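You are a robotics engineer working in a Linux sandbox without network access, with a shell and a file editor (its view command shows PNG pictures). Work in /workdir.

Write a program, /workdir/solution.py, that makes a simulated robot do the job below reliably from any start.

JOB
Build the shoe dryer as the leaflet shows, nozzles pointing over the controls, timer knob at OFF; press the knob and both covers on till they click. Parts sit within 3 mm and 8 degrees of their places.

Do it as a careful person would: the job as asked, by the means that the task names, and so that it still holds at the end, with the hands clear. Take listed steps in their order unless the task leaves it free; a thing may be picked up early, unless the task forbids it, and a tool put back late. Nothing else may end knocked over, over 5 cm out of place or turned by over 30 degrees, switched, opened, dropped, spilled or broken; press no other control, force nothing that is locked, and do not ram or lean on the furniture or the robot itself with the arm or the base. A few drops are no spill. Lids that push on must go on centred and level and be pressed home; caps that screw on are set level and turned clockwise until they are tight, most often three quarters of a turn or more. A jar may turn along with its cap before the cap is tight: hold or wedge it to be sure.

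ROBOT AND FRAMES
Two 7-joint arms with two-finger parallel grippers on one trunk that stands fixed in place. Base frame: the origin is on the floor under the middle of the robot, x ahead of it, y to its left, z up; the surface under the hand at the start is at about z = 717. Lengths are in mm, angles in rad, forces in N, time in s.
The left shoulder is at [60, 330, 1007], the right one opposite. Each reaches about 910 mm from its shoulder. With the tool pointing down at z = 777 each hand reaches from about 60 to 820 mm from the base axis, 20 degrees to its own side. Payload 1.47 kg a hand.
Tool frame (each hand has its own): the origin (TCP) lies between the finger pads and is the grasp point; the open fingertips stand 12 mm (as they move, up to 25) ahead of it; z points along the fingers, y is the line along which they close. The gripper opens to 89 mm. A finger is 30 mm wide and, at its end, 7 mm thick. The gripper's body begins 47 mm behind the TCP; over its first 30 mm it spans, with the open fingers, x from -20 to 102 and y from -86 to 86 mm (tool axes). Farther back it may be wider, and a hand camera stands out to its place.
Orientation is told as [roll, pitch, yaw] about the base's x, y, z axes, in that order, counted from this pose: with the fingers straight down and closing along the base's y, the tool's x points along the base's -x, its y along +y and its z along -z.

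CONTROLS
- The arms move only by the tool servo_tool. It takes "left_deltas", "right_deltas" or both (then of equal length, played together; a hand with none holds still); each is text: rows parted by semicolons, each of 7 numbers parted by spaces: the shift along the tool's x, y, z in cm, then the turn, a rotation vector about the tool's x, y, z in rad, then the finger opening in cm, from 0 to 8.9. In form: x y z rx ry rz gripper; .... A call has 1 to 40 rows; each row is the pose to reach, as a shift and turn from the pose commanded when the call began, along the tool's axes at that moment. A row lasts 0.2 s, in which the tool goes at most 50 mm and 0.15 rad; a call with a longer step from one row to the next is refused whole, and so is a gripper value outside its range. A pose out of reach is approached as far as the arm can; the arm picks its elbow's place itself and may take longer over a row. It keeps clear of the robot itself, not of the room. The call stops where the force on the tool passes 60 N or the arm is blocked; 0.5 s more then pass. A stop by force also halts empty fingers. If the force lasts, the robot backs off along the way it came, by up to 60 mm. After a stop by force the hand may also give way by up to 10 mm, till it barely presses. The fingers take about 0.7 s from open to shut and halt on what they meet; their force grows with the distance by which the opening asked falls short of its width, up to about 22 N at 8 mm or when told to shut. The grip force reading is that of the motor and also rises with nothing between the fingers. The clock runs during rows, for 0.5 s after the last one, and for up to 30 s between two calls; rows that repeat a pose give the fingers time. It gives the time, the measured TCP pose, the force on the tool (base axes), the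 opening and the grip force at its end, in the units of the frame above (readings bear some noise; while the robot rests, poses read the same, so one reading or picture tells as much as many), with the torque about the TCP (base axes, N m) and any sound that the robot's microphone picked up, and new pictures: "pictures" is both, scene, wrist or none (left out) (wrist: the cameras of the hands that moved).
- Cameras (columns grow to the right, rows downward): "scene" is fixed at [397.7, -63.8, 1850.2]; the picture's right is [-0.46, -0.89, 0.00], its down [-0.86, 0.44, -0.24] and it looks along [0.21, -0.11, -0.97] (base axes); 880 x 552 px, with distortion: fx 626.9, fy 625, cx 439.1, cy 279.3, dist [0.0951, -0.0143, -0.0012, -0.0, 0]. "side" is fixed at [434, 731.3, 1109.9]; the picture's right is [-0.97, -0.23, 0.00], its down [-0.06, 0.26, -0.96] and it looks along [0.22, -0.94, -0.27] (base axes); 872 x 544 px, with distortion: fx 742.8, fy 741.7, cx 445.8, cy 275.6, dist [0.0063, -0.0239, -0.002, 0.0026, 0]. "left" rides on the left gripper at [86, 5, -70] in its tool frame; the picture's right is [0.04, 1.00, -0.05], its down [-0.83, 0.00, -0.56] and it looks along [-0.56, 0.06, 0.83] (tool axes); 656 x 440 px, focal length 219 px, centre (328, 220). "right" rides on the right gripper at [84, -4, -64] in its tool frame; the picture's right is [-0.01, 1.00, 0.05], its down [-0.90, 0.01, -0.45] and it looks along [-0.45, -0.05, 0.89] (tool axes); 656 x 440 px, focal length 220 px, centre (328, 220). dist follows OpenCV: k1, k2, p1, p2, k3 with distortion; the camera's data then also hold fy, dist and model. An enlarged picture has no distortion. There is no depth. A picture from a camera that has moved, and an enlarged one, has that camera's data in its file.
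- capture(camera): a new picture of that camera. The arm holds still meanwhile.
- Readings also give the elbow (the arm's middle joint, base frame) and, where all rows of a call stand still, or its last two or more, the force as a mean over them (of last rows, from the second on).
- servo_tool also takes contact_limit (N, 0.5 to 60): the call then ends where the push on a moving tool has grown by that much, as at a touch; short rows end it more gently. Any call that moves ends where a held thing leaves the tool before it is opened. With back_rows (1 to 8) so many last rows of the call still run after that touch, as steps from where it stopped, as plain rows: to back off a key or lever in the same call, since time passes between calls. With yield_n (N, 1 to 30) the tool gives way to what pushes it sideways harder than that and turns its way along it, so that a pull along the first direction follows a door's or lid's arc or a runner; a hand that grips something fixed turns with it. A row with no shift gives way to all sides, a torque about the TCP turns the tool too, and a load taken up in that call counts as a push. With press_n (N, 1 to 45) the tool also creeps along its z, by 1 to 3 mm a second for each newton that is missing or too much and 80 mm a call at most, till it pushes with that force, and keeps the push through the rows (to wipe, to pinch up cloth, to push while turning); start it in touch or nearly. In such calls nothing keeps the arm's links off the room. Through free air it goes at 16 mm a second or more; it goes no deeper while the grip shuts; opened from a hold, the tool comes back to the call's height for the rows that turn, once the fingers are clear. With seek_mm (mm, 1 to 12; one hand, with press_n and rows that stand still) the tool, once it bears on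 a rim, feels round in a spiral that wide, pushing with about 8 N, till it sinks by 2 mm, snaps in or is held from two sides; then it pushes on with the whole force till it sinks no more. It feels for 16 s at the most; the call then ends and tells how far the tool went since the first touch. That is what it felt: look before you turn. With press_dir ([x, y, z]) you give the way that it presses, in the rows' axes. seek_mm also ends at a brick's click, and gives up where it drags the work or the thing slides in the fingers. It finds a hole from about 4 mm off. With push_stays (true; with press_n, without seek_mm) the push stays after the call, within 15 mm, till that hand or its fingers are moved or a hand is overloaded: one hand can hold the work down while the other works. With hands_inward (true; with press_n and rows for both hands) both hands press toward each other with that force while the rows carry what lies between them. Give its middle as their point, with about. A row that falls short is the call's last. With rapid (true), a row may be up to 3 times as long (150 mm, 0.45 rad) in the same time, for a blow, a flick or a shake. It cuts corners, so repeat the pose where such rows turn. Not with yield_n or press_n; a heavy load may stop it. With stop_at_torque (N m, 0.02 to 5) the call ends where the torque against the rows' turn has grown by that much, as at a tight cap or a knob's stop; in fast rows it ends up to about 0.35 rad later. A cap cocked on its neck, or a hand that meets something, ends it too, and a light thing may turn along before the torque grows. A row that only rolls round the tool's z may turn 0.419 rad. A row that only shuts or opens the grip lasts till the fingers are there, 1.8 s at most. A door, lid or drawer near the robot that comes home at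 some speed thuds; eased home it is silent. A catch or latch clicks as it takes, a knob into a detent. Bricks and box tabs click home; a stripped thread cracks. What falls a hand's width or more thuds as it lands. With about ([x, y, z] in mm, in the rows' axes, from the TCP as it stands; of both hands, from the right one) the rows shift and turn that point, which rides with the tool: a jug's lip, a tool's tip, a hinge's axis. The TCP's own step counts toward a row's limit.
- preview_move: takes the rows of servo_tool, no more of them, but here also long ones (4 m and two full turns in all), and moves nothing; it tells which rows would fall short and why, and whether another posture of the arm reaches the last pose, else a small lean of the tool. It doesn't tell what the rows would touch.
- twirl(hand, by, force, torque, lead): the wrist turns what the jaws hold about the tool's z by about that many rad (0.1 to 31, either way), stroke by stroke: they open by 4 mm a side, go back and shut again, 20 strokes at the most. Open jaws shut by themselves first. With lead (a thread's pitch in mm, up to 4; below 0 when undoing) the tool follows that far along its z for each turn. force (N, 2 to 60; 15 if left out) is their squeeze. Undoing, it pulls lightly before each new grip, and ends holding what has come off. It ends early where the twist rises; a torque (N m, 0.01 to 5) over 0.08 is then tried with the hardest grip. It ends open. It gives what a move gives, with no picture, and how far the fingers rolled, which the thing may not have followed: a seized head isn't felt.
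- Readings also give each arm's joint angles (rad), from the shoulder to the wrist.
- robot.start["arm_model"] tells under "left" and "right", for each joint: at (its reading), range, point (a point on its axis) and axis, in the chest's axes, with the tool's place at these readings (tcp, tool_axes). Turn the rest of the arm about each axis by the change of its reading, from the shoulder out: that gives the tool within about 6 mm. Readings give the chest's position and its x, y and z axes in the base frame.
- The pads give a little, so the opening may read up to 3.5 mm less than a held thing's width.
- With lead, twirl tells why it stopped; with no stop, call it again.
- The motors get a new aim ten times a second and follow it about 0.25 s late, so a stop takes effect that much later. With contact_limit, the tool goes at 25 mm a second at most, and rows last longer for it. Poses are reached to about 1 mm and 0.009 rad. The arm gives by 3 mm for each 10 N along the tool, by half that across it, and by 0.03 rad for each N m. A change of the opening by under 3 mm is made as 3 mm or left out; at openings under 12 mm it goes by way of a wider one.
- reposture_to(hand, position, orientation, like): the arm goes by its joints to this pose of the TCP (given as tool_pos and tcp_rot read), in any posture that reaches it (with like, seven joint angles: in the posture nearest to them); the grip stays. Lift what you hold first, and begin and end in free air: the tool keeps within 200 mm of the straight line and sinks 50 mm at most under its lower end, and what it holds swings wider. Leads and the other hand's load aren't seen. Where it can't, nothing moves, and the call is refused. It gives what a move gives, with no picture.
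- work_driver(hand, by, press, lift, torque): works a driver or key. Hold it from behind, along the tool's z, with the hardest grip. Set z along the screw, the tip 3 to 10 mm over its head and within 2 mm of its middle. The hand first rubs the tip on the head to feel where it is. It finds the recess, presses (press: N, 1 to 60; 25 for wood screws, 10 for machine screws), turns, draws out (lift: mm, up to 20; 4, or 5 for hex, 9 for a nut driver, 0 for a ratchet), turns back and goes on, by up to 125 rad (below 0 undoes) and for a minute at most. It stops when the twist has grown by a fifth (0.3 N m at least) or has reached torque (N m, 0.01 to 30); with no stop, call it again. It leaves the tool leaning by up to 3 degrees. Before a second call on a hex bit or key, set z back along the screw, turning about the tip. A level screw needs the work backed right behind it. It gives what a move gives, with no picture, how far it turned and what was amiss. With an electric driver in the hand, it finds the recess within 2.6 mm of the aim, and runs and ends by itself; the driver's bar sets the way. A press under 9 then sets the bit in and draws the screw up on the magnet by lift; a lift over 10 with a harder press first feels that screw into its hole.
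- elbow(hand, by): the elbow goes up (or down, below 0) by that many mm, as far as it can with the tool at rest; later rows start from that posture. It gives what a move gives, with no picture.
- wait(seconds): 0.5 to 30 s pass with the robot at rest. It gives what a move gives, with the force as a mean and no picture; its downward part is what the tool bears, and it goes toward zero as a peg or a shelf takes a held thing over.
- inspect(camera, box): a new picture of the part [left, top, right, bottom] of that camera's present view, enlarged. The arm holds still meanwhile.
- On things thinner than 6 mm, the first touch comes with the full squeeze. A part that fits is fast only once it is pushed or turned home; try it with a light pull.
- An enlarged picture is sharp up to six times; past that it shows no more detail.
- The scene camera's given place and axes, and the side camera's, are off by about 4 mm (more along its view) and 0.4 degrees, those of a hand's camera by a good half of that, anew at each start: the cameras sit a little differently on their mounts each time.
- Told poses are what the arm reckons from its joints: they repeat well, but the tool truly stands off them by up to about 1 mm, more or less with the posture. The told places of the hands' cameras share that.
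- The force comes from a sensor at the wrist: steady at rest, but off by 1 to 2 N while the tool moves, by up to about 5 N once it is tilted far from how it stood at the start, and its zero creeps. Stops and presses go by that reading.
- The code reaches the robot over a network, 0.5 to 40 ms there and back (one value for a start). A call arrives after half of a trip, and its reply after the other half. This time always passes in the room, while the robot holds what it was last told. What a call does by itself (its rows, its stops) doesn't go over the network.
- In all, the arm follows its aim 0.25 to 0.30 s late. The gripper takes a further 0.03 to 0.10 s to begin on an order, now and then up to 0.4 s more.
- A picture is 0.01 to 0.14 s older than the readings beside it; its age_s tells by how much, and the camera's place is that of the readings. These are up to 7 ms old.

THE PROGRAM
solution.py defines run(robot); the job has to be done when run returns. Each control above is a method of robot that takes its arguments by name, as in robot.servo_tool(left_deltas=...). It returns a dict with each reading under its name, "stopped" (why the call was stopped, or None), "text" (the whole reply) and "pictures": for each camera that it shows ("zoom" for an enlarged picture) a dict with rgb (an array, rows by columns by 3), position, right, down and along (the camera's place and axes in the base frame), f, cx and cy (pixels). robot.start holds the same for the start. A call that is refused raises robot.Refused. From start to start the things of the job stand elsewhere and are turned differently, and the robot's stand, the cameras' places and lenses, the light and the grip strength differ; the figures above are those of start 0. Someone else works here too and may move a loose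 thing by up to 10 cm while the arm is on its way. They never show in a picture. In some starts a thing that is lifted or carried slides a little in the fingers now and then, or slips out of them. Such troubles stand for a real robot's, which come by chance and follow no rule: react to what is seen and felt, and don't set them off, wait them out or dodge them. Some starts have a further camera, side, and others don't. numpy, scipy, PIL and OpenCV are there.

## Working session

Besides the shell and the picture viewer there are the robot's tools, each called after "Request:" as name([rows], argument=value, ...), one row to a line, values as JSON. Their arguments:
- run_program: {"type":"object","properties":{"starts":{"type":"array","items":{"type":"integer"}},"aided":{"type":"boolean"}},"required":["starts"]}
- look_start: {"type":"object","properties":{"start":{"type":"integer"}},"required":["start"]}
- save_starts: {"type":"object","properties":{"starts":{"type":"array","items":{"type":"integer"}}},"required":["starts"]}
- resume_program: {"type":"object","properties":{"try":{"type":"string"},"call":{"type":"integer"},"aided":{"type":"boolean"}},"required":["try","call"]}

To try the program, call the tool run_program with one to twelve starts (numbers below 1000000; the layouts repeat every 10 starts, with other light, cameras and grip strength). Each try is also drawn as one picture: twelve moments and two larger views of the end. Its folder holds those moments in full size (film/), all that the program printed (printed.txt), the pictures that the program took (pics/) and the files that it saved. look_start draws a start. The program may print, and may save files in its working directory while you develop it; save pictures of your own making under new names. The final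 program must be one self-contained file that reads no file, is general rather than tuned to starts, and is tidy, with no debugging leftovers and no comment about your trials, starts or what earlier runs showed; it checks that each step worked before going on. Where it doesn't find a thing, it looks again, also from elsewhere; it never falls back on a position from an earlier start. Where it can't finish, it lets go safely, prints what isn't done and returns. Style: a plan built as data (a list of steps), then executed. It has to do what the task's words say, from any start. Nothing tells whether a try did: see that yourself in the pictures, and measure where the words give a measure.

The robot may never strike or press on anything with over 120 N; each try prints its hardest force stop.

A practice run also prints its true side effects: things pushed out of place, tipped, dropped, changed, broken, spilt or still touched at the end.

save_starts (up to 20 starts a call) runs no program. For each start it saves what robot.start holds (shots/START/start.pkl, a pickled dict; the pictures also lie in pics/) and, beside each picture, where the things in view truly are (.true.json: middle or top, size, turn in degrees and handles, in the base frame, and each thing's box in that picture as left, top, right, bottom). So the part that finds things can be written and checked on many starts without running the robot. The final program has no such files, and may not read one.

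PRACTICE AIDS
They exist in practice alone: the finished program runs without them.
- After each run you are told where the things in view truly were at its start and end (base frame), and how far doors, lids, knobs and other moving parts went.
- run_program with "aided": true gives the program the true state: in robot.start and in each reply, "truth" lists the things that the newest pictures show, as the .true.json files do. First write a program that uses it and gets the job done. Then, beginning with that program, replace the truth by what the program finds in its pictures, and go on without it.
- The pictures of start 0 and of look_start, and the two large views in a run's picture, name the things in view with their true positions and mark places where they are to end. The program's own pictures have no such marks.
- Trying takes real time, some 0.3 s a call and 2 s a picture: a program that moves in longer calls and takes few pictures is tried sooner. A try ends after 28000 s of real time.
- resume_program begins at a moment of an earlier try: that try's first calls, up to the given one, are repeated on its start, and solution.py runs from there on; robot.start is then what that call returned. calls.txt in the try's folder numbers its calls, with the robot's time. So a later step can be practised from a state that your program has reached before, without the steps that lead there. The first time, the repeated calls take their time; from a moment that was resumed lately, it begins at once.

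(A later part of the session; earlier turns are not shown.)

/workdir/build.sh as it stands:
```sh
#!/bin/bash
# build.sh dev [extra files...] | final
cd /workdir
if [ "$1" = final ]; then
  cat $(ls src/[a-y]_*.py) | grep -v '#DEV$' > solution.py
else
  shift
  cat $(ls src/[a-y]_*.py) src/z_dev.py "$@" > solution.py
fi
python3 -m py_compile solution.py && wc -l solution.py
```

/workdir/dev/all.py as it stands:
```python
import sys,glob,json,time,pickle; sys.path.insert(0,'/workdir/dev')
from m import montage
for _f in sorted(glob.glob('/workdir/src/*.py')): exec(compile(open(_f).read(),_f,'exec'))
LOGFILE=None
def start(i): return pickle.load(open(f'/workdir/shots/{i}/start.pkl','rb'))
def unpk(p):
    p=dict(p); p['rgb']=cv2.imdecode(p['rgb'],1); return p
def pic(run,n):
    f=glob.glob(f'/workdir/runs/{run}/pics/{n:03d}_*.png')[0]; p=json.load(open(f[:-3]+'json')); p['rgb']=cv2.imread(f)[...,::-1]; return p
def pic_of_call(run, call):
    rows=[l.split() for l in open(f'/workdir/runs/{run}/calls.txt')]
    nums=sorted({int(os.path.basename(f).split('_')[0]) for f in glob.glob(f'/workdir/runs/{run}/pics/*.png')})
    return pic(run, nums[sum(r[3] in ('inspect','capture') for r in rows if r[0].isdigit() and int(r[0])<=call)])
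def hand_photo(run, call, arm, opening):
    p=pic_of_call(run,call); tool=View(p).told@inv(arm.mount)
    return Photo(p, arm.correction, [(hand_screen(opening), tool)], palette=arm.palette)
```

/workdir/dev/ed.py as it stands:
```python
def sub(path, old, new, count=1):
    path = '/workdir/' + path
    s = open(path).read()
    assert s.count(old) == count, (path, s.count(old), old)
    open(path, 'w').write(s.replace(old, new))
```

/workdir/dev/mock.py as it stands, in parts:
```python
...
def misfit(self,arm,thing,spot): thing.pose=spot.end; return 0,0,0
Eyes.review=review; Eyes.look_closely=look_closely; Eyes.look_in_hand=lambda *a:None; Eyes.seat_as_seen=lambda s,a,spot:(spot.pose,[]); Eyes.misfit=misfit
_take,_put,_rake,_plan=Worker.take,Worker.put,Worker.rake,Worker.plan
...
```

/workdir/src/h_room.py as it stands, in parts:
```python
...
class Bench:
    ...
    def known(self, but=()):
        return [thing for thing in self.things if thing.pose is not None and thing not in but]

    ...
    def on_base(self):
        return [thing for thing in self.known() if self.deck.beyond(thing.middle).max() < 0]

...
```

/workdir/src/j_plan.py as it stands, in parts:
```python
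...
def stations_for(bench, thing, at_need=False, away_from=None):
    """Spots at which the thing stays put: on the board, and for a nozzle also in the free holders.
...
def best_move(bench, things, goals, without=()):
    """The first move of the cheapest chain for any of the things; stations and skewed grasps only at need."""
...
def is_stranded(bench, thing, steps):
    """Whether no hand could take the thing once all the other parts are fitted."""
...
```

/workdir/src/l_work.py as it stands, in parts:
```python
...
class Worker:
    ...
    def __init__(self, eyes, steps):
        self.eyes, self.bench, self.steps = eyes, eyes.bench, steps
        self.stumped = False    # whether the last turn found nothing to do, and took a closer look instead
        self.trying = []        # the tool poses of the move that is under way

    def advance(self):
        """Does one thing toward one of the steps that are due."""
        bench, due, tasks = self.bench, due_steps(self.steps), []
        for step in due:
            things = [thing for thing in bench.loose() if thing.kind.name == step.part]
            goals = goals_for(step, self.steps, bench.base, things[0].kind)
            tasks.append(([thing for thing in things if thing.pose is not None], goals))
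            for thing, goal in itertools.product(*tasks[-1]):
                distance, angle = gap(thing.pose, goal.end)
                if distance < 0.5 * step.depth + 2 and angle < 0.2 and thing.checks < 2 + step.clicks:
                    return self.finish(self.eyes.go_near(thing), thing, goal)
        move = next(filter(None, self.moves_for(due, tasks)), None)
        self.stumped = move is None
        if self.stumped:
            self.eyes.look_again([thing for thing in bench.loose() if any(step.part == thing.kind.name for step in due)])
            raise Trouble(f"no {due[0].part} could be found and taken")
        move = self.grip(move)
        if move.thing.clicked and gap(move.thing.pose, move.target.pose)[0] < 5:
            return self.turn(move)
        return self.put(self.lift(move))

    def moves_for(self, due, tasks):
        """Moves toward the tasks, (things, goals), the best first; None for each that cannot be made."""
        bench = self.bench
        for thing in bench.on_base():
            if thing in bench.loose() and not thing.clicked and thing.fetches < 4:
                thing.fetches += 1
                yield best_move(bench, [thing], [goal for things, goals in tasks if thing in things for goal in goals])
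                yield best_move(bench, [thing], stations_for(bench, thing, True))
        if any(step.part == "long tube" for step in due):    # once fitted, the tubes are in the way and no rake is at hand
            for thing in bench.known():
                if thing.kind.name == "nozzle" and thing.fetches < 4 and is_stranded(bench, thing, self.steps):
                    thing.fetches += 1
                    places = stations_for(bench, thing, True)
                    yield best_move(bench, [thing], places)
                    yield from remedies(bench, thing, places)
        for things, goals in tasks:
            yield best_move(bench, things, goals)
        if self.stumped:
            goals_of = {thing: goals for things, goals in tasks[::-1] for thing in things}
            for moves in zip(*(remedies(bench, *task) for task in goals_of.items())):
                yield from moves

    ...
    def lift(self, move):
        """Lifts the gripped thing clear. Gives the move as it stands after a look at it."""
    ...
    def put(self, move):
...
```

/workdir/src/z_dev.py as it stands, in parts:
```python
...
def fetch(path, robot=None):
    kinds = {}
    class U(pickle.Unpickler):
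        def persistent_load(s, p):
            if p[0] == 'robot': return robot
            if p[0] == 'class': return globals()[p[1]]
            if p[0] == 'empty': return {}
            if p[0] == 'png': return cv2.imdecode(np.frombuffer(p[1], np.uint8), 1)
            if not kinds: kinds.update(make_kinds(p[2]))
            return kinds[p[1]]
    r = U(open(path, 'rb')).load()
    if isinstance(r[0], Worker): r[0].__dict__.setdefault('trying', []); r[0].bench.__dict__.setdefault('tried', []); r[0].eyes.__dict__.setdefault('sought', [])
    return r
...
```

```bash
cd /workdir && sed -n '60,120p' dev/mock.py
```

```text
    far=min((t for t in self.bench.loose() if t is not arm.load),key=lambda t:length(nearest_to_rake(t.body,arm.load.kind,spot.pose)[1]))
    far.pose=[P for d,P in raked(far,arm.load.kind,spot.pose,unit(spot.drag)) if d<length(spot.drag)+1][-1]; S['notes'].append('rake')
    _rake(self,arm,spot)
Worker.take,Worker.put,Worker.rake,Worker.plan=take,put,rake,plan
def plot(b,name):
    im=np.full((480,900,3),255,np.uint8)
    def dots(p,col):
        for q in p: cv2.circle(im,(int(450-(q[1]-b.board.pose[1,3])*.8),int(240-(q[0]-b.board.pose[0,3])*.8)),0,col,-1)
    for p,q in itertools.combinations(b.board.corners(),2): dots(np.linspace(p,q,300),(0,160,200))
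    dots(b.clutter,(0,200,0))
    for t in b.known(): dots(apply(t.pose,t.kind.shape.cloud),(0,0,255) if t in b.loose() else (90,90,90))
    cv2.imwrite(name,im)
for seed in eval(sys.argv[1]):
    w,=fetch(sorted(glob.glob('/workdir/runs/%s/ck/0*.pkl'%RUNS[seed%10]))[0],Bot); b=w.bench; w.steps=leaflet_steps(); w=Worker(w.eyes,w.steps)
    dice=np.random.default_rng(seed); grasps_of.cache_clear()
    S.update(b=b,dice=dice,notes=[],cost=0,grip=None,t0=time.process_time(),odd=25 if 'odd' in sys.argv else 0)
    for t in b.loose():
        if t.pose is None: t.pose=b.board.pose@pose([300,-100,0]); scatter(b,t,dice,100,True)
    for t in b.loose():
        if dice.random()<0.4: scatter(b,t,dice,80,True)
    out=io.StringIO()
    with contextlib.redirect_stdout(sys.stdout if VERB else out), contextlib.suppress(Trouble): execute(w,w.steps)
    import collections
    left=[s.part for s in w.steps if not s.done]
    print(seed,'FAIL '+left[0] if left else 'ok','turns',S['turns'],'cpu %d'%(time.process_time()-S['t0']),'cost %d'%S['cost'],dict(collections.Counter(S['notes']+[l[13:] for l in out.getvalue().splitlines()])),flush=True)
    if left:
        plot(b,'/workdir/v/mock%d.png'%seed)
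        print('    ',[(t.middle.round().tolist(),round(float(t.pose[2,2]),1),int(spare_reach(b,t.kind,t.pose))) for t in b.loose() if t.kind.name==left[0]],flush=True)
        w.eyes.robot=None
        for a in b.arms: a.robot=None
        Pk(open('/workdir/v/mock%d.pkl'%seed,'wb')).dump((w,))
```

```bash
cd /workdir && sed -i 's/Worker\.take/Worker.grip/g; s/^Eyes.review=review;/Eyes.look_again=lambda *a:None; Eyes.review=review;/' dev/mock.py && export OMP_NUM_THREADS=1 OPENBLAS_NUM_THREADS=1 && (python3 dev/mock.py "range(300,315)" > /tmp/m1.txt 2>&1 & python3 dev/mock.py "range(315,330)" > /tmp/m2.txt 2>&1; wait); cat /tmp/m1.txt /tmp/m2.txt
```

```text
Still running in the background as job /tmp/bash_jobs.1000/ae66c1c7afb8 (pid 13214).
```

```bash
cat /tmp/m1.txt /tmp/m2.txt
```

```text
300 ok turns 27 cpu 89 cost 23 {'no drip cup could be found and taken.': 2}
301 ok turns 23 cpu 23 cost 11 {}
302 FAIL short tube turns 83 cpu 902 cost 19 {'rake': 1, 'no short tube could be found and taken.': 20, 'slow.': 10}
     [([893.0, -209.0, 732.0], 0.0, 27)]
303 ok turns 24 cpu 35 cost 10 {}
315 ok turns 28 cpu 112 cost 15 {'rake': 1, 'tip': 1, 'no nozzle could be found and taken.': 1}
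316 ok turns 27 cpu 61 cost 13 {'tip': 1, 'no nozzle could be found and taken.': 1}
317 ok turns 23 cpu 37 cost 23 {'rake': 1}
318 ok turns 28 cpu 153 cost 10 {'tip': 2, 'no nozzle could be found and taken.': 2}
319 ok turns 36 cpu 180 cost 171 {'rake': 3, 'the cedar block cannot be put in place as it lies.': 1, 'no cedar block could be found and taken.': 4}
320 ok turns 26 cpu 88 cost 23 {}
321 ok turns 24 cpu 51 cost 11 {'no cedar block could be found and taken.': 1}
322 ok turns 31 cpu 92 cost 13 {'rake': 1, 'tip': 1, 'no nozzle could be found and taken.': 1}
323 ok turns 24 cpu 57 cost 24 {}
324 ok turns 28 cpu 70 cost 18 {'rake': 1, 'tip': 1, 'no cedar block could be found and taken.': 1, 'no nozzle could be found and taken.': 1}
325 ok turns 27 cpu 93 cost 11 {'rake': 1, 'tip': 1, 'no nozzle could be found and taken.': 1}
326 ok turns 26 cpu 85 cost 13 {'tip': 1, 'no nozzle could be found and taken.': 1}
327 ok turns 22 cpu 35 cost 17 {'rake': 1}
```

```bash
cd /workdir; export OMP_NUM_THREADS=1 OPENBLAS_NUM_THREADS=1; timeout 240 python3 -u dev/mock.py "[302]" v > /tmp/m3.txt 2>&1; awk '!s[substr($0,6)]++' /tmp/m3.txt | cut -c1-220 | tail -32; cat /tmp/m1.txt | tail -n +6; tail -n 2 /tmp/m2.txt
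```

```text
   1 MOVE cedar block right cost 8.59 lean 39>50 w 33.13 open [49. 49.] tips [ 0.  -1.6 14.8] from [ 578.1 -112.7  731.6] yaw -0.4 tilt 90.0 to board [ 662.9 -331.4  720.6] yaw -170.2 tilt 0.0 short 0.00
   1 MOVE cedar block right cost 3.37 lean 19>20 w 33.13 open [49. 42.] tips [ 0.   4.3 16.6] from [ 662.9 -331.4  720.6] yaw -170.2 tilt 0.0 to seat [ 771.4 -120.9  755.6] yaw -80.3 tilt 0.0 short 0
   2 FITTED cedar block False
   3 MOVE fan wheel right cost 5.52 lean 30>30 w 13.06 open [29. 18.] tips [ 5.   8.7 21.5] from [608.6  11.1 720.6] yaw -123.8 tilt 0.0 to seat [757.2 -38.9 741.5] yaw 9.7 tilt 0.0 short 6
   4 FITTED fan wheel False
   6 MOVE air filter right cost 4.88 lean 20>20 w 46.29 open [62. 55.] tips [ 6.9 -6.9  9.9] from [ 679.9 -157.3  720.6] yaw -4.1 tilt 0.0 to seat [757.2 -38.9 762. ] yaw 69.7 tilt 0.0 short 0
   6 FITTED air filter False
   7 MOVE timer knob left cost 4.75 lean 10>9 w 29.39 open [45. 38.] tips [7.  4.  7.2] from [604.2 131.2 720.6] yaw 33.4 tilt 0.0 to seat [743.2  43.2 764.5] yaw -80.3 tilt 0.0 short 0
   7 FITTED timer knob True
   8 MOVE cedar cover right cost 3.88 lean 10>10 w 39.67 open [56. 49.] tips [ 0. -0.  8.] from [ 652.5 -407.6  720.6] yaw -104.1 tilt 0.0 to seat [ 771.4 -120.9  764.5] yaw -80.3 tilt 0.0 short 0
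   8 FITTED cedar cover True
   9 MOVE intake cover right cost 4.01 lean 19>20 w 52.73 open [69. 62.] tips [4.2 1.1 7.7] from [565.7 106.2 720.6] yaw -44.4 tilt 0.0 to seat [757.2 -38.9 764.5] yaw 9.7 tilt 0.0 short 0
   9 FITTED intake cover True
  10 MOVE drip cup right cost 4.91 lean 23>30 w 51.77 open [68. 61.] tips [0.  9.6 9.4] from [520.2 227.6 720.1] yaw 49.9 tilt 16.5 to seat [831.6 -60.9 764.5] yaw -80.3 tilt 0.0 short 0
  10 FITTED drip cup False
  11 MOVE drip cup right cost 5.98 lean 39>39 w 51.77 open [68. 61.] tips [ -2.8 -10.4  11.9] from [637.3 -56.8 720.6] yaw 82.7 tilt 0.0 to seat [820.    6.7 764.5] yaw 99.7 tilt 0.0 short 0
  11 MOVE drip cup right cost 5.25 lean 29>30 w 51.77 open [68. 61.] tips [-4.8  8.3  9.4] from [ 619.9 -233.1  720.6] yaw -51.3 tilt 0.0 to seat [ 843.2 -128.4  764.5] yaw -80.3 tilt 0.0 short 0
  12 MOVE drip cup right cost 8.44 lean 0>0 w 51.77 open [68. 68.] tips [0. 0. 2.] from [ 703.1 -423.3  720.6] yaw -92.7 tilt 0.0 to board [ 632.1 -154.1  720.6] yaw -170.2 tilt 0.0 short 0.00
  13 MOVE drip cup left cost 4.72 lean 29>30 w 51.77 open [68. 61.] tips [0.  9.6 9.4] from [ 632.1 -154.1  720.6] yaw -170.2 tilt 0.0 to seat [808.4  74.2 764.5] yaw -80.3 tilt 0.0 short 0
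  33 MOVE long tube right cost 9.85 lean 19>31 w 27.76 open [44. 37.] tips [  0.    1.3 121.3] from [665.3 156.7 720.6] yaw 99.5 tilt 0.0 to board [ 986.2 -442.2  732.2] yaw -96.9 tilt 51.6 short 3
  38 MOVE short tube right cost 3.60 lean 30>30 w 27.76 open [44. 37.] tips [ 0.   0.4 47.7] from [ 816.6 -359.7  720.6] yaw 130.4 tilt 0.0 to seat [831.6 -60.9 767.6] yaw 99.7 tilt 0.0 short 0
  39 FITTED short tube False
  48 MOVE long tube right cost 4.10 lean 40>40 w 27.76 open [44. 37.] tips [  0.   -7.5 108.8] from [ 632.1 -154.1  720.6] yaw -170.2 tilt 0.0 to seat [820.    6.7 767.7] yaw 99.7 tilt 0.0 short 0
  48 FITTED long tube False
  56 MOVE long tube left cost 3.52 lean 29>30 w 27.76 open [44. 37.] tips [  0.    0.4 103.3] from [724.3 154.7 720.6] yaw 117.7 tilt 0.1 to seat [808.4  74.2 767.7] yaw 99.7 tilt 0.0 short 0
Trying anew: no short tube could be found and taken.
  61 TROUBLE no short tube could be found and taken
 120 MOVE long tube left cost 19.15 lean 30>30 w 27.76 open [44. 44.] tips [  0.    0.4 103.3] from [808.4  74.2 767.7] yaw 99.7 tilt 0.0 to board [ 632.1 -154.1  720.6] yaw 9.8 tilt 0.0 short 0.00
 127 MOVE long tube left cost 3.83 lean 40>40 w 27.76 open [44. 37.] tips [  0.   -7.5 108.8] from [ 632.1 -154.1  720.6] yaw 9.8 tilt 0.0 to seat [808.4  74.2 767.7] yaw 99.7 tilt 0.0 short 0
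304 ok turns 30 cpu 238 cost 14 {'tip': 2, 'no nozzle could be found and taken.': 3}
305 ok turns 30 cpu 101 cost 15 {'tip': 1, 'no nozzle could be found and taken.': 1}
328 ok turns 26 cpu 177 cost 9 {'tip': 2, 'no nozzle could be found and taken.': 2}
329 ok turns 26 cpu 36 cost 10 {}
```

View /workdir/v/mock302.png

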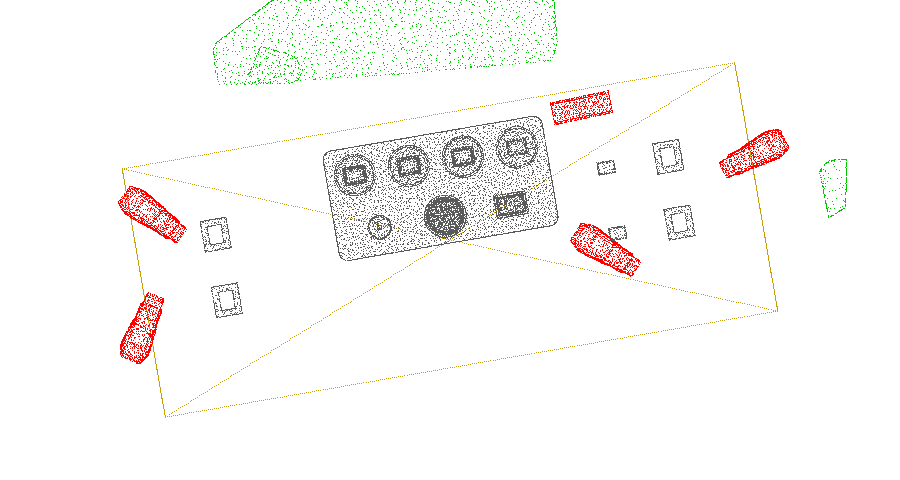

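```bash
cd /workdir && kill -- -$(cat /tmp/bash_jobs.1000/ae66c1c7afb8/pid) 2>/dev/null; python3 - <<'E'
exec(open('/workdir/dev/ed.py').read())
sub('src/l_work.py', """        self.trying = []        # the tool poses of the move that is under way
""", """        self.trying = []        # the tool poses of the move that is under way
        self.errand = None      # the last move, if it took a thing only part of the way to a place that is no seat
""")
sub('src/l_work.py', """        self.stumped = move is None
""", """        self.stumped, self.errand = move is None, None
""")
sub('src/l_work.py', """        return self.put(self.lift(move))
""", """        move = self.lift(move)
        if move.target not in move.goals and not move.goals[0].step:
            self.errand = move
        return self.put(move)
""")
sub('src/l_work.py', """        bench = self.bench
        for thing in bench.on_base():
""", """        bench, goals_of = self.bench, {thing: goals for things, goals in tasks[::-1] for thing in things}
        if self.errand and self.errand.thing.pose is not None:
            yield best_move(bench, [self.errand.thing], self.errand.goals)
        for thing in bench.on_base():
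""")
sub('src/l_work.py', """            for thing in bench.known():
                if thing.kind.name == "nozzle" and thing.fetches < 4 and is_stranded(bench, thing, self.steps):
                    thing.fetches += 1
                    places = stations_for(bench, thing, True)
""", """            for thing in bench.known():
                if (thing.kind.name in ("nozzle", "short tube") and not thing.fitted and thing.fetches < 4
                        and is_stranded(bench, thing, self.steps)):
                    thing.fetches += 1
                    places = goals_of.get(thing) or stations_for(bench, thing, True)
""")
sub('src/l_work.py', """            goals_of = {thing: goals for things, goals in tasks[::-1] for thing in things}
            for moves""", """            for moves""")
sub('src/z_dev.py', "r[0].__dict__.setdefault('trying', []);", "r[0].__dict__.setdefault('trying', []); r[0].__dict__.setdefault('errand', None);")
E
export OMP_NUM_THREADS=1 OPENBLAS_NUM_THREADS=1; (timeout 560 python3 dev/mock.py "[302,306,307,308,309]" > /tmp/m1.txt 2>&1 & timeout 560 python3 dev/mock.py "range(310,315)" > /tmp/m2.txt 2>&1; wait); cat /tmp/m1.txt /tmp/m2.txt
```

```text
310 ok turns 24 cpu 33 cost 12 {'the drip cup cannot be put in place as it lies.': 1, 'no drip cup could be found and taken.': 1}
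311 ok turns 22 cpu 33 cost 13 {}
312 ok turns 32 cpu 116 cost 21 {'rake': 1, 'strain': 2, 'tip': 1, 'no nozzle could be found and taken.': 1}
313 ok turns 24 cpu 39 cost 12 {}
314 ok turns 27 cpu 68 cost 14 {'tip': 1, 'no nozzle could be found and taken.': 1}
```

```bash
cd /workdir; export OMP_NUM_THREADS=1 OPENBLAS_NUM_THREADS=1; (timeout 400 python3 dev/mock.py "[306,307,308,309]" > /tmp/m1.txt 2>&1 & timeout 300 python3 -u dev/mock.py "[302]" v > /tmp/m3.txt 2>&1; wait); cut -c1-220 /tmp/m3.txt | tail -n +22 | grep -v Trying; cat /tmp/m1.txt
```

```text
   7 MOVE drip cup right cost 4.91 lean 23>30 w 51.77 open [68. 61.] tips [0.  9.6 9.4] from [520.2 227.6 720.1] yaw 49.9 tilt 16.5 to seat [831.6 -60.9 764.5] yaw -80.3 tilt 0.0 short 0
   7 FITTED drip cup False
   7 MOVE drip cup right cost 5.98 lean 39>39 w 51.77 open [68. 61.] tips [ -2.8 -10.4  11.9] from [637.3 -56.8 720.6] yaw 82.7 tilt 0.0 to seat [820.    6.7 764.5] yaw 99.7 tilt 0.0 short 0
   7 MOVE drip cup right cost 5.98 lean 39>39 w 51.77 open [68. 61.] tips [ -2.8 -10.4  11.9] from [637.3 -56.8 720.6] yaw 82.7 tilt 0.0 to seat [820.    6.7 764.5] yaw 99.7 tilt 0.0 short 0
   8 FITTED drip cup False
   8 MOVE drip cup right cost 5.25 lean 29>30 w 51.77 open [68. 61.] tips [-4.8  8.3  9.4] from [ 619.9 -233.1  720.6] yaw -51.3 tilt 0.0 to seat [ 843.2 -128.4  764.5] yaw -80.3 tilt 0.0 short 0
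   8 MOVE drip cup right cost 5.25 lean 29>30 w 51.77 open [68. 61.] tips [-4.8  8.3  9.4] from [ 619.9 -233.1  720.6] yaw -51.3 tilt 0.0 to seat [ 843.2 -128.4  764.5] yaw -80.3 tilt 0.0 short 0
   8 FITTED drip cup False
   8 MOVE drip cup right cost 8.44 lean 0>0 w 51.77 open [68. 68.] tips [0. 0. 2.] from [ 703.1 -423.3  720.6] yaw -92.7 tilt 0.0 to board [ 632.1 -154.1  720.6] yaw -170.2 tilt 0.0 short 0.00
   8 MOVE drip cup right cost 8.44 lean 0>0 w 51.77 open [68. 68.] tips [0. 0. 2.] from [ 703.1 -423.3  720.6] yaw -92.7 tilt 0.0 to board [ 632.1 -154.1  720.6] yaw -170.2 tilt 0.0 short 0.00
   9 MOVE drip cup left cost 4.72 lean 29>30 w 51.77 open [68. 61.] tips [0.  9.6 9.4] from [ 632.1 -154.1  720.6] yaw -170.2 tilt 0.0 to seat [808.4  74.2 764.5] yaw -80.3 tilt 0.0 short 0
   9 MOVE drip cup left cost 4.72 lean 29>30 w 51.77 open [68. 61.] tips [0.  9.6 9.4] from [ 632.1 -154.1  720.6] yaw -170.2 tilt 0.0 to seat [808.4  74.2 764.5] yaw -80.3 tilt 0.0 short 0
   9 FITTED drip cup False
  22 MOVE long tube right cost 9.85 lean 19>31 w 27.76 open [44. 37.] tips [  0.    1.3 121.3] from [665.3 156.7 720.6] yaw 99.5 tilt 0.0 to board [ 986.2 -442.2  732.2] yaw -96.9 tilt 51.6 short 3
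  22 MOVE long tube right cost 9.85 lean 19>31 w 27.76 open [44. 37.] tips [  0.    1.3 121.3] from [665.3 156.7 720.6] yaw 99.5 tilt 0.0 to board [ 986.2 -442.2  732.2] yaw -96.9 tilt 51.6 short 3
  74 MOVE long tube right cost 15.55 lean 10>30 w 27.76 open [44. 37.] tips [  0.   -2.3 104.8] from [ 632.1 -154.1  720.6] yaw -170.2 tilt 0.0 to board [ 935.7 -190.8  730.7] yaw -81.7 tilt 40.1 short 3
  74 MOVE long tube right cost 15.55 lean 10>30 w 27.76 open [44. 37.] tips [  0.   -2.3 104.8] from [ 632.1 -154.1  720.6] yaw -170.2 tilt 0.0 to board [ 935.7 -190.8  730.7] yaw -81.7 tilt 40.1 short 3
 136 MOVE short tube right cost 3.60 lean 30>30 w 27.76 open [44. 37.] tips [ 0.   0.4 47.7] from [ 816.6 -359.7  720.6] yaw 130.4 tilt 0.0 to seat [831.6 -60.9 767.6] yaw 99.7 tilt 0.0 short 0
 136 MOVE short tube right cost 3.60 lean 30>30 w 27.76 open [44. 37.] tips [ 0.   0.4 47.7] from [ 816.6 -359.7  720.6] yaw 130.4 tilt 0.0 to seat [831.6 -60.9 767.6] yaw 99.7 tilt 0.0 short 0
 136 FITTED short tube False
 203 MOVE long tube left cost 4.22 lean 39>40 w 27.76 open [44. 37.] tips [  0.    2.8 101.9] from [724.3 154.7 720.6] yaw 117.7 tilt 0.1 to seat [820.    6.7 767.7] yaw 99.7 tilt 0.0 short 0
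 203 MOVE long tube left cost 4.22 lean 39>40 w 27.76 open [44. 37.] tips [  0.    2.8 101.9] from [724.3 154.7 720.6] yaw 117.7 tilt 0.1 to seat [820.    6.7 767.7] yaw 99.7 tilt 0.0 short 0
 204 FITTED long tube False
 272 MOVE long tube left cost 3.43 lean 29>30 w 27.76 open [44. 37.] tips [ 0.  -3.8 93.2] from [ 632.1 -154.1  720.6] yaw -80.2 tilt 0.0 to seat [808.4  74.2 767.7] yaw -80.3 tilt 0.0 short 0
 272 MOVE long tube left cost 3.43 lean 29>30 w 27.76 open [44. 37.] tips [ 0.  -3.8 93.2] from [ 632.1 -154.1  720.6] yaw -80.2 tilt 0.0 to seat [808.4  74.2 767.7] yaw -80.3 tilt 0.0 short 0
 273 FITTED long tube False
 280 TROUBLE no short tube could be found and taken
306 ok turns 31 cpu 240 cost 16 {'rake': 1, 'tip': 2, 'no nozzle could be found and taken.': 2}
307 ok turns 23 cpu 37 cost 19 {'rake': 1}
308 ok turns 25 cpu 66 cost 12 {'tip': 1, 'no nozzle could be found and taken.': 1}
```

```bash
cd /workdir && cp -r src bak/src_13 && echo '{"try":"026_start212","call":1153}' > dev/cfg.json && ./build.sh dev
```

```text
2849 solution.py
```

Request:
resume_program(try="026_start212", call=1153)

```text
start 212: the program ran to its end; ended at 1745 s after 203 calls; force stops 0; side effects: none; picture: runs/027_start212/film.png
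truly, at the start (base frame, mm): fan wheel middle [641.0, 69.0, 733.0], turned 104.0 degrees; air filter middle [680.0, -157.0, 728.0], turned -125.0 degrees; cedar block middle [571.0, -135.0, 728.0], turned -125.0 degrees; drip cup middle [660.0, -435.0, 727.0], turned 169.0 degrees; long air tube middle [724.0, 155.0, 785.0], turned 117.0 degrees; toe nozzle middle [758.0, 326.0, 728.0], turned 145.0 degrees; drip cup middle [559.0, 217.0, 727.0], turned -87.0 degrees; long air tube middle [665.0, 157.0, 785.0], turned 100.0 degrees; toe nozzle middle [619.0, 341.0, 725.0], turned -111.0 degrees; drip cup middle [591.0, -231.0, 724.0], turned -3.0 degrees; short air tube middle [902.0, -268.0, 758.0], turned -72.0 degrees; toe nozzle middle [919.0, -429.0, 725.0], turned 28.0 degrees; drip cup middle [638.0, -57.0, 727.0], turned -97.0 degrees; short air tube middle [787.0, -287.0, 758.0], turned 103.0 degrees; toe nozzle middle [717.0, -243.0, 729.0], turned 152.0 degrees; intake cover middle [548.0, 122.0, 729.0], turned -126.0 degrees
truly, at the end (base frame, mm): fan wheel middle [758.0, -40.0, 748.0], turned -19.0 degrees; air filter middle [759.0, -40.0, 769.0], turned -15.0 degrees; cedar block middle [773.0, -122.0, 766.0], turned 100.0 degrees; drip cup middle [833.0, -61.0, 771.0], turned -80.0 degrees; long air tube middle [809.0, 73.0, 832.0], turned 100.0 degrees; toe nozzle middle [791.0, 70.0, 918.0], turned -79.0 degrees; drip cup middle [809.0, 74.0, 771.0], turned 100.0 degrees; long air tube middle [821.0, 7.0, 832.0], turned 100.0 degrees; toe nozzle middle [815.0, -65.0, 863.0], turned -80.0 degrees; drip cup middle [821.0, 6.0, 771.0], turned 100.0 degrees; short air tube middle [845.0, -128.0, 805.0], turned -80.0 degrees; toe nozzle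 middle [803.0, 3.0, 918.0], turned -80.0 degrees; drip cup middle [845.0, -128.0, 771.0], turned -80.0 degrees; short air tube middle [833.0, -61.0, 805.0], turned 100.0 degrees; toe nozzle middle [827.0, -131.0, 863.0], turned -80.0 degrees; intake cover middle [758.0, -40.0, 773.0], turned -89.0 degrees
Trying anew: the part slipped out of the fingers.
Trying anew: no nozzle could be found and taken.
[]
```

```bash
cd /workdir && grep -nE "MOVE|==== turn|in hand|close |TROUBLE|misfit" runs/027_start212/log.txt | cut -c1-240; grep -n -B12 "TROUBLE the part" runs/027_start212/log.txt | cut -c1-260
```

```text
2:1085 ==== turn 0 call 1155 done 17 missing []
3:1087 MOVE nozzle right cost 11.67 lean 55>50 w 36.99 open [52. 58.] tips [ -0.4 -18.3  58.4] from [702.4 189.  742.4] yaw 97.6 tilt 105.0 to holder [ 749.6 -329.6  721.7] yaw -170.0 tilt 0.0 short 0.00
16:1096   close nozzle 0.89 219.64 0.92 [-0.17  1.2  -2.33] [702.2 190.2 740.1] yaw 97.0 tilt 104.5 1 
20:1113 MOVE nozzle right cost 10.46 lean 44>59 w 36.99 open [53. 53.] tips [  0.  -21.7  61.6] from [702.2 190.2 741. ] yaw 97.0 tilt 104.5 to holder [ 749.6 -329.6  721.7] yaw -170.0 tilt 0.0 short 0.00
27:1125   close nozzle 0.95 217.46 0.83 [-1.15  2.21 -0.6 ] [701.1 192.4 740.4] yaw 97.0 tilt 105.7 2 
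31:1146 MOVE nozzle right cost 10.27 lean 45>59 w 36.99 open [53. 53.] tips [  0.  -21.7  61.6] from [701.1 192.4 741.6] yaw 97.0 tilt 105.7 to holder [ 749.6 -329.6  721.7] yaw -170.0 tilt 0.0 short 0.00
36:1164   in hand nozzle 0.97 222.58 0.59 [ 0.05 -1.24  1.68] [ 1.72 -0.02  1.08] 3 
41:1172 TROUBLE the part slipped out of the fingers
52:1182 ==== turn 1 call 1195 done 17 missing []
57:1216   close nozzle 0.86 287.42 0.44 [-0.33 -0.5  -2.74] [690.7 -68.4 759.2] yaw -3.3 tilt 138.3 6 
64:1223 TROUBLE no nozzle could be found and taken
70:1233 ==== turn 2 call 1206 done 17 missing []
71:1255 MOVE nozzle right cost 12.87 lean 21>20 w 27.70 open [38. 44.] tips [ 0.  -0.  25.7] from [690.7 -68.4 761.6] yaw -3.3 tilt 138.3 to board [609.6 -28.5 762.2] yaw 9.9 tilt 140.0 short 0.00
76:1270   close nozzle 0.84 303.17 0.44 [ 0.65  0.25 -3.38] [691.3 -68.1 758.2] yaw -3.4 tilt 138.8 8 
82:1278 MOVE nozzle right cost 12.87 lean 21>20 w 27.70 open [38. 44.] tips [ 0.  -0.  25.7] from [690.7 -68.4 761.6] yaw -3.3 tilt 138.3 to board [609.6 -28.5 762.2] yaw 9.9 tilt 140.0 short 0.00
87:1290   in hand nozzle 0.91 264.02 0.25 [1.45 1.36 2.04] [-0.05 -0.76  0.2 ] 9 
90:1293   in hand nozzle 0.91 263.96 0.25 [-0.59 -0.18  0.13] [-0.14  0.36 -0.13] 10 
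100:1303 ==== turn 3 call 1230 done 17 missing []
101:1306 MOVE nozzle right cost 9.14 lean 59>56 w 27.70 open [44. 37.] tips [ 0.   0.  25.7] from [609.3 -28.5 760.6] yaw 9.7 tilt 140.0 to board [577.5  26.2 784. ] yaw 54.9 tilt 103.9 short 0.00
107:1312   close nozzle 0.81 296.96 0.64 [-0.21  1.33 -1.83] [609.1 -27.1 758.7] yaw 10.4 tilt 139.7 12 
125:1336 MOVE nozzle right cost 8.64 lean 60>56 w 27.70 open [44. 37.] tips [ 0.   0.  25.7] from [609.1 -27.1 762.1] yaw 10.4 tilt 139.7 to board [577.5  26.2 784. ] yaw 54.9 tilt 103.9 short 0.00
130:1354   in hand nozzle 0.84 269.56 0.44 [-2.67  1.83  1.25] [0.24 0.14 0.37] 13 
147:1375   in hand nozzle 0.84 272.12 0.45 [-0.24 -0.71 -0.3 ] [ 0.24  0.15 -0.19] 14 
165:1394 ==== turn 4 call 1276 done 17 missing []
166:1395 MOVE nozzle left cost 8.48 lean 1>59 w 36.99 open [53. 53.] tips [  0.  -31.1  58.1] from [569.2  30.6 727.6] yaw 54.7 tilt 61.1 to holder [650.9 234.4 721.7] yaw 9.8 tilt 0.0 short 0.00
171:1400   close nozzle 0.93 275.84 0.49 [-0.17 -0.46 -1.01] [569.   30.2 726.6] yaw 54.8 tilt 60.5 16 
172:1400 MOVE nozzle left cost 8.48 lean 1>59 w 36.99 open [53. 53.] tips [  0.  -31.1  58.1] from [569.2  30.6 727.6] yaw 54.7 tilt 61.1 to holder [650.9 234.4 721.7] yaw 9.8 tilt 0.0 short 0.00
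177:1406   in hand nozzle 0.92 208.25 0.51 [-0.17  0.51  1.23] [ 0.37  0.17 -0.57] 17 
188:1419   in hand nozzle 0.95 291.21 0.41 [-0.59  0.33 -0.6 ] [-0.17 -0.25  0.05] 19 
203:1437 ==== turn 5 call 1314 done 17 missing []
204:1438 MOVE nozzle left cost 3.80 lean 31>30 w 36.99 open [53. 46.] tips [  0.  -12.7  44.1] from [651.1 234.7 721.8] yaw 10.2 tilt 1.8 to seat [807.6  74.5 882.7] yaw -79.7 tilt 0.0 short 0
213:1445   close nozzle 0.94 265.38 0.53 [ 1.2  -1.69 -1.72] [652.3 233.1 720. ] yaw 9.7 tilt 1.8 24 
214:1446 MOVE nozzle left cost 3.31 lean 31>30 w 36.99 open [53. 46.] tips [  0.  -12.7  44.1] from [652.3 233.1 721.6] yaw 9.7 tilt 1.8 to seat [807.6  74.5 882.7] yaw -79.7 tilt 0.0 short 0
219:1454   in hand nozzle 0.93 188.49 0.45 [-0.99 -0.32  1.12] [ 0.45 -0.03 -0.01] 25 
226:1462   in hand nozzle 0.98 275.60 0.33 [-0.16  0.01  0.16] [ 0.   -0.19  0.03] 27 
233:1474   misfit nozzle 0.97 393.09 [ 0.06 -0.14 -0.58] [ 0.13 -0.12  0.11] 29 
244:1485 ==== turn 6 call 1356 done 18 missing []
29-1146      found nozzle True 1 0.47 0.52 200.39 [607.3 183.9 761.4] yaw -86.7 tilt 134.6
30-1146      found nozzle True 1 0.46 0.55 246.47 [590.6 170.1 755.6] yaw -174.1 tilt 99.3
31-1146 MOVE nozzle right cost 10.27 lean 45>59 w 36.99 open [53. 53.] tips [  0.  -21.7  61.6] from [701.1 192.4 741.6] yaw 97.0 tilt 105.7 to holder [ 749.6 -329.6  721.7] yaw -170.0 tilt 0.0 short 0.00
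32-1158    #1176 t=1461 r 2  at [594.8 179.6 787.5] err [0.5 0.2 0.4] 0.006 o 52.00 F [-0.7  0.9 -0.4] elb 1  ['stops so far: 1']
33-1159    #1177 t=1464 r 10 {'contact_limit': 5} at [619.6 181.8 762.3] err [ 0.9 -0.3  0.1] 0.004 o 52.00 F [-0.6  0.5 -0.4] elb 1  ['stops so far: 1']
34-1161    #1178 t=1464 r 1  at [618.9 182.7 762.1] err [ 0.2  0.6 -0.1] 0.004 o 36.70 F [-0.7  0.4 -0.2] elb 1  ['stops so far: 1']
35-1163    #1179 t=1466 r 7 {'contact_limit': 20} at [618.7 182.2 792.4] err [0.  0.1 0.2] 0.004 o 36.70 F [-0.7  0.6 -0.7] elb 3  ['stops so far: 1']
36-1164   in hand nozzle 0.97 222.58 0.59 [ 0.05 -1.24  1.68] [ 1.72 -0.02  1.08] 3 
37-1166    #1181 t=1468 r 5  at [597.5 138.9 817.4] err [-0.4 -0.5 -0. ] 0.005 o 36.70 F [-0.8  0.9 -0.4] elb 0  ['stops so far: 1']
38-1168    #1182 t=1470 r 6  at [617.4  62.4 818.4] err [-0.3 -0.4 -0. ] 0.003 o 36.70 F [-0.5  0.6 -0.5] elb 2  ['stops so far: 1']
39-1170    #1183 t=1472 r 6  at [637.6 -13.2 819.5] err [-0.   0.6  0.1] 0.005 o 36.70 F [-0.9  0.7 -0.8] elb 12  ['stops so far: 1']
40-1172    #1184 t=1473 r 7  at [647.6 -52.1 819.7] err [-13.2  51.   -0.9] 0.498 o 26.80 F [-0.5  0.6 -0.7] elb 21 stopped in row 4 (right hand): the held thing left the tool; the commanded pose is now the measured one ['stops so far: 1']
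41:1172 TROUBLE the part slipped out of the fingers
```

```bash
cd /workdir && echo '{}' > dev/cfg.json && diff -r src bak/src_13 && cat build.sh && ./build.sh final && wc -l solution.py && grep -n "DEV" solution.py; python3 -m pyflakes solution.py 2>&1 | head; grep -n "open(\|pickle\|imwrite\|truth" solution.py | head
```

```text
#!/bin/bash
# build.sh dev [extra files...] | final
cd /workdir
if [ "$1" = final ]; then
  cat $(ls src/[a-y]_*.py) | grep -v '#DEV$' > solution.py
else
  shift
  cat $(ls src/[a-y]_*.py) src/z_dev.py "$@" > solution.py
fi
python3 -m py_compile solution.py && wc -l solution.py
2704 solution.py
2704 solution.py
python3.13: No module named pyflakes
```

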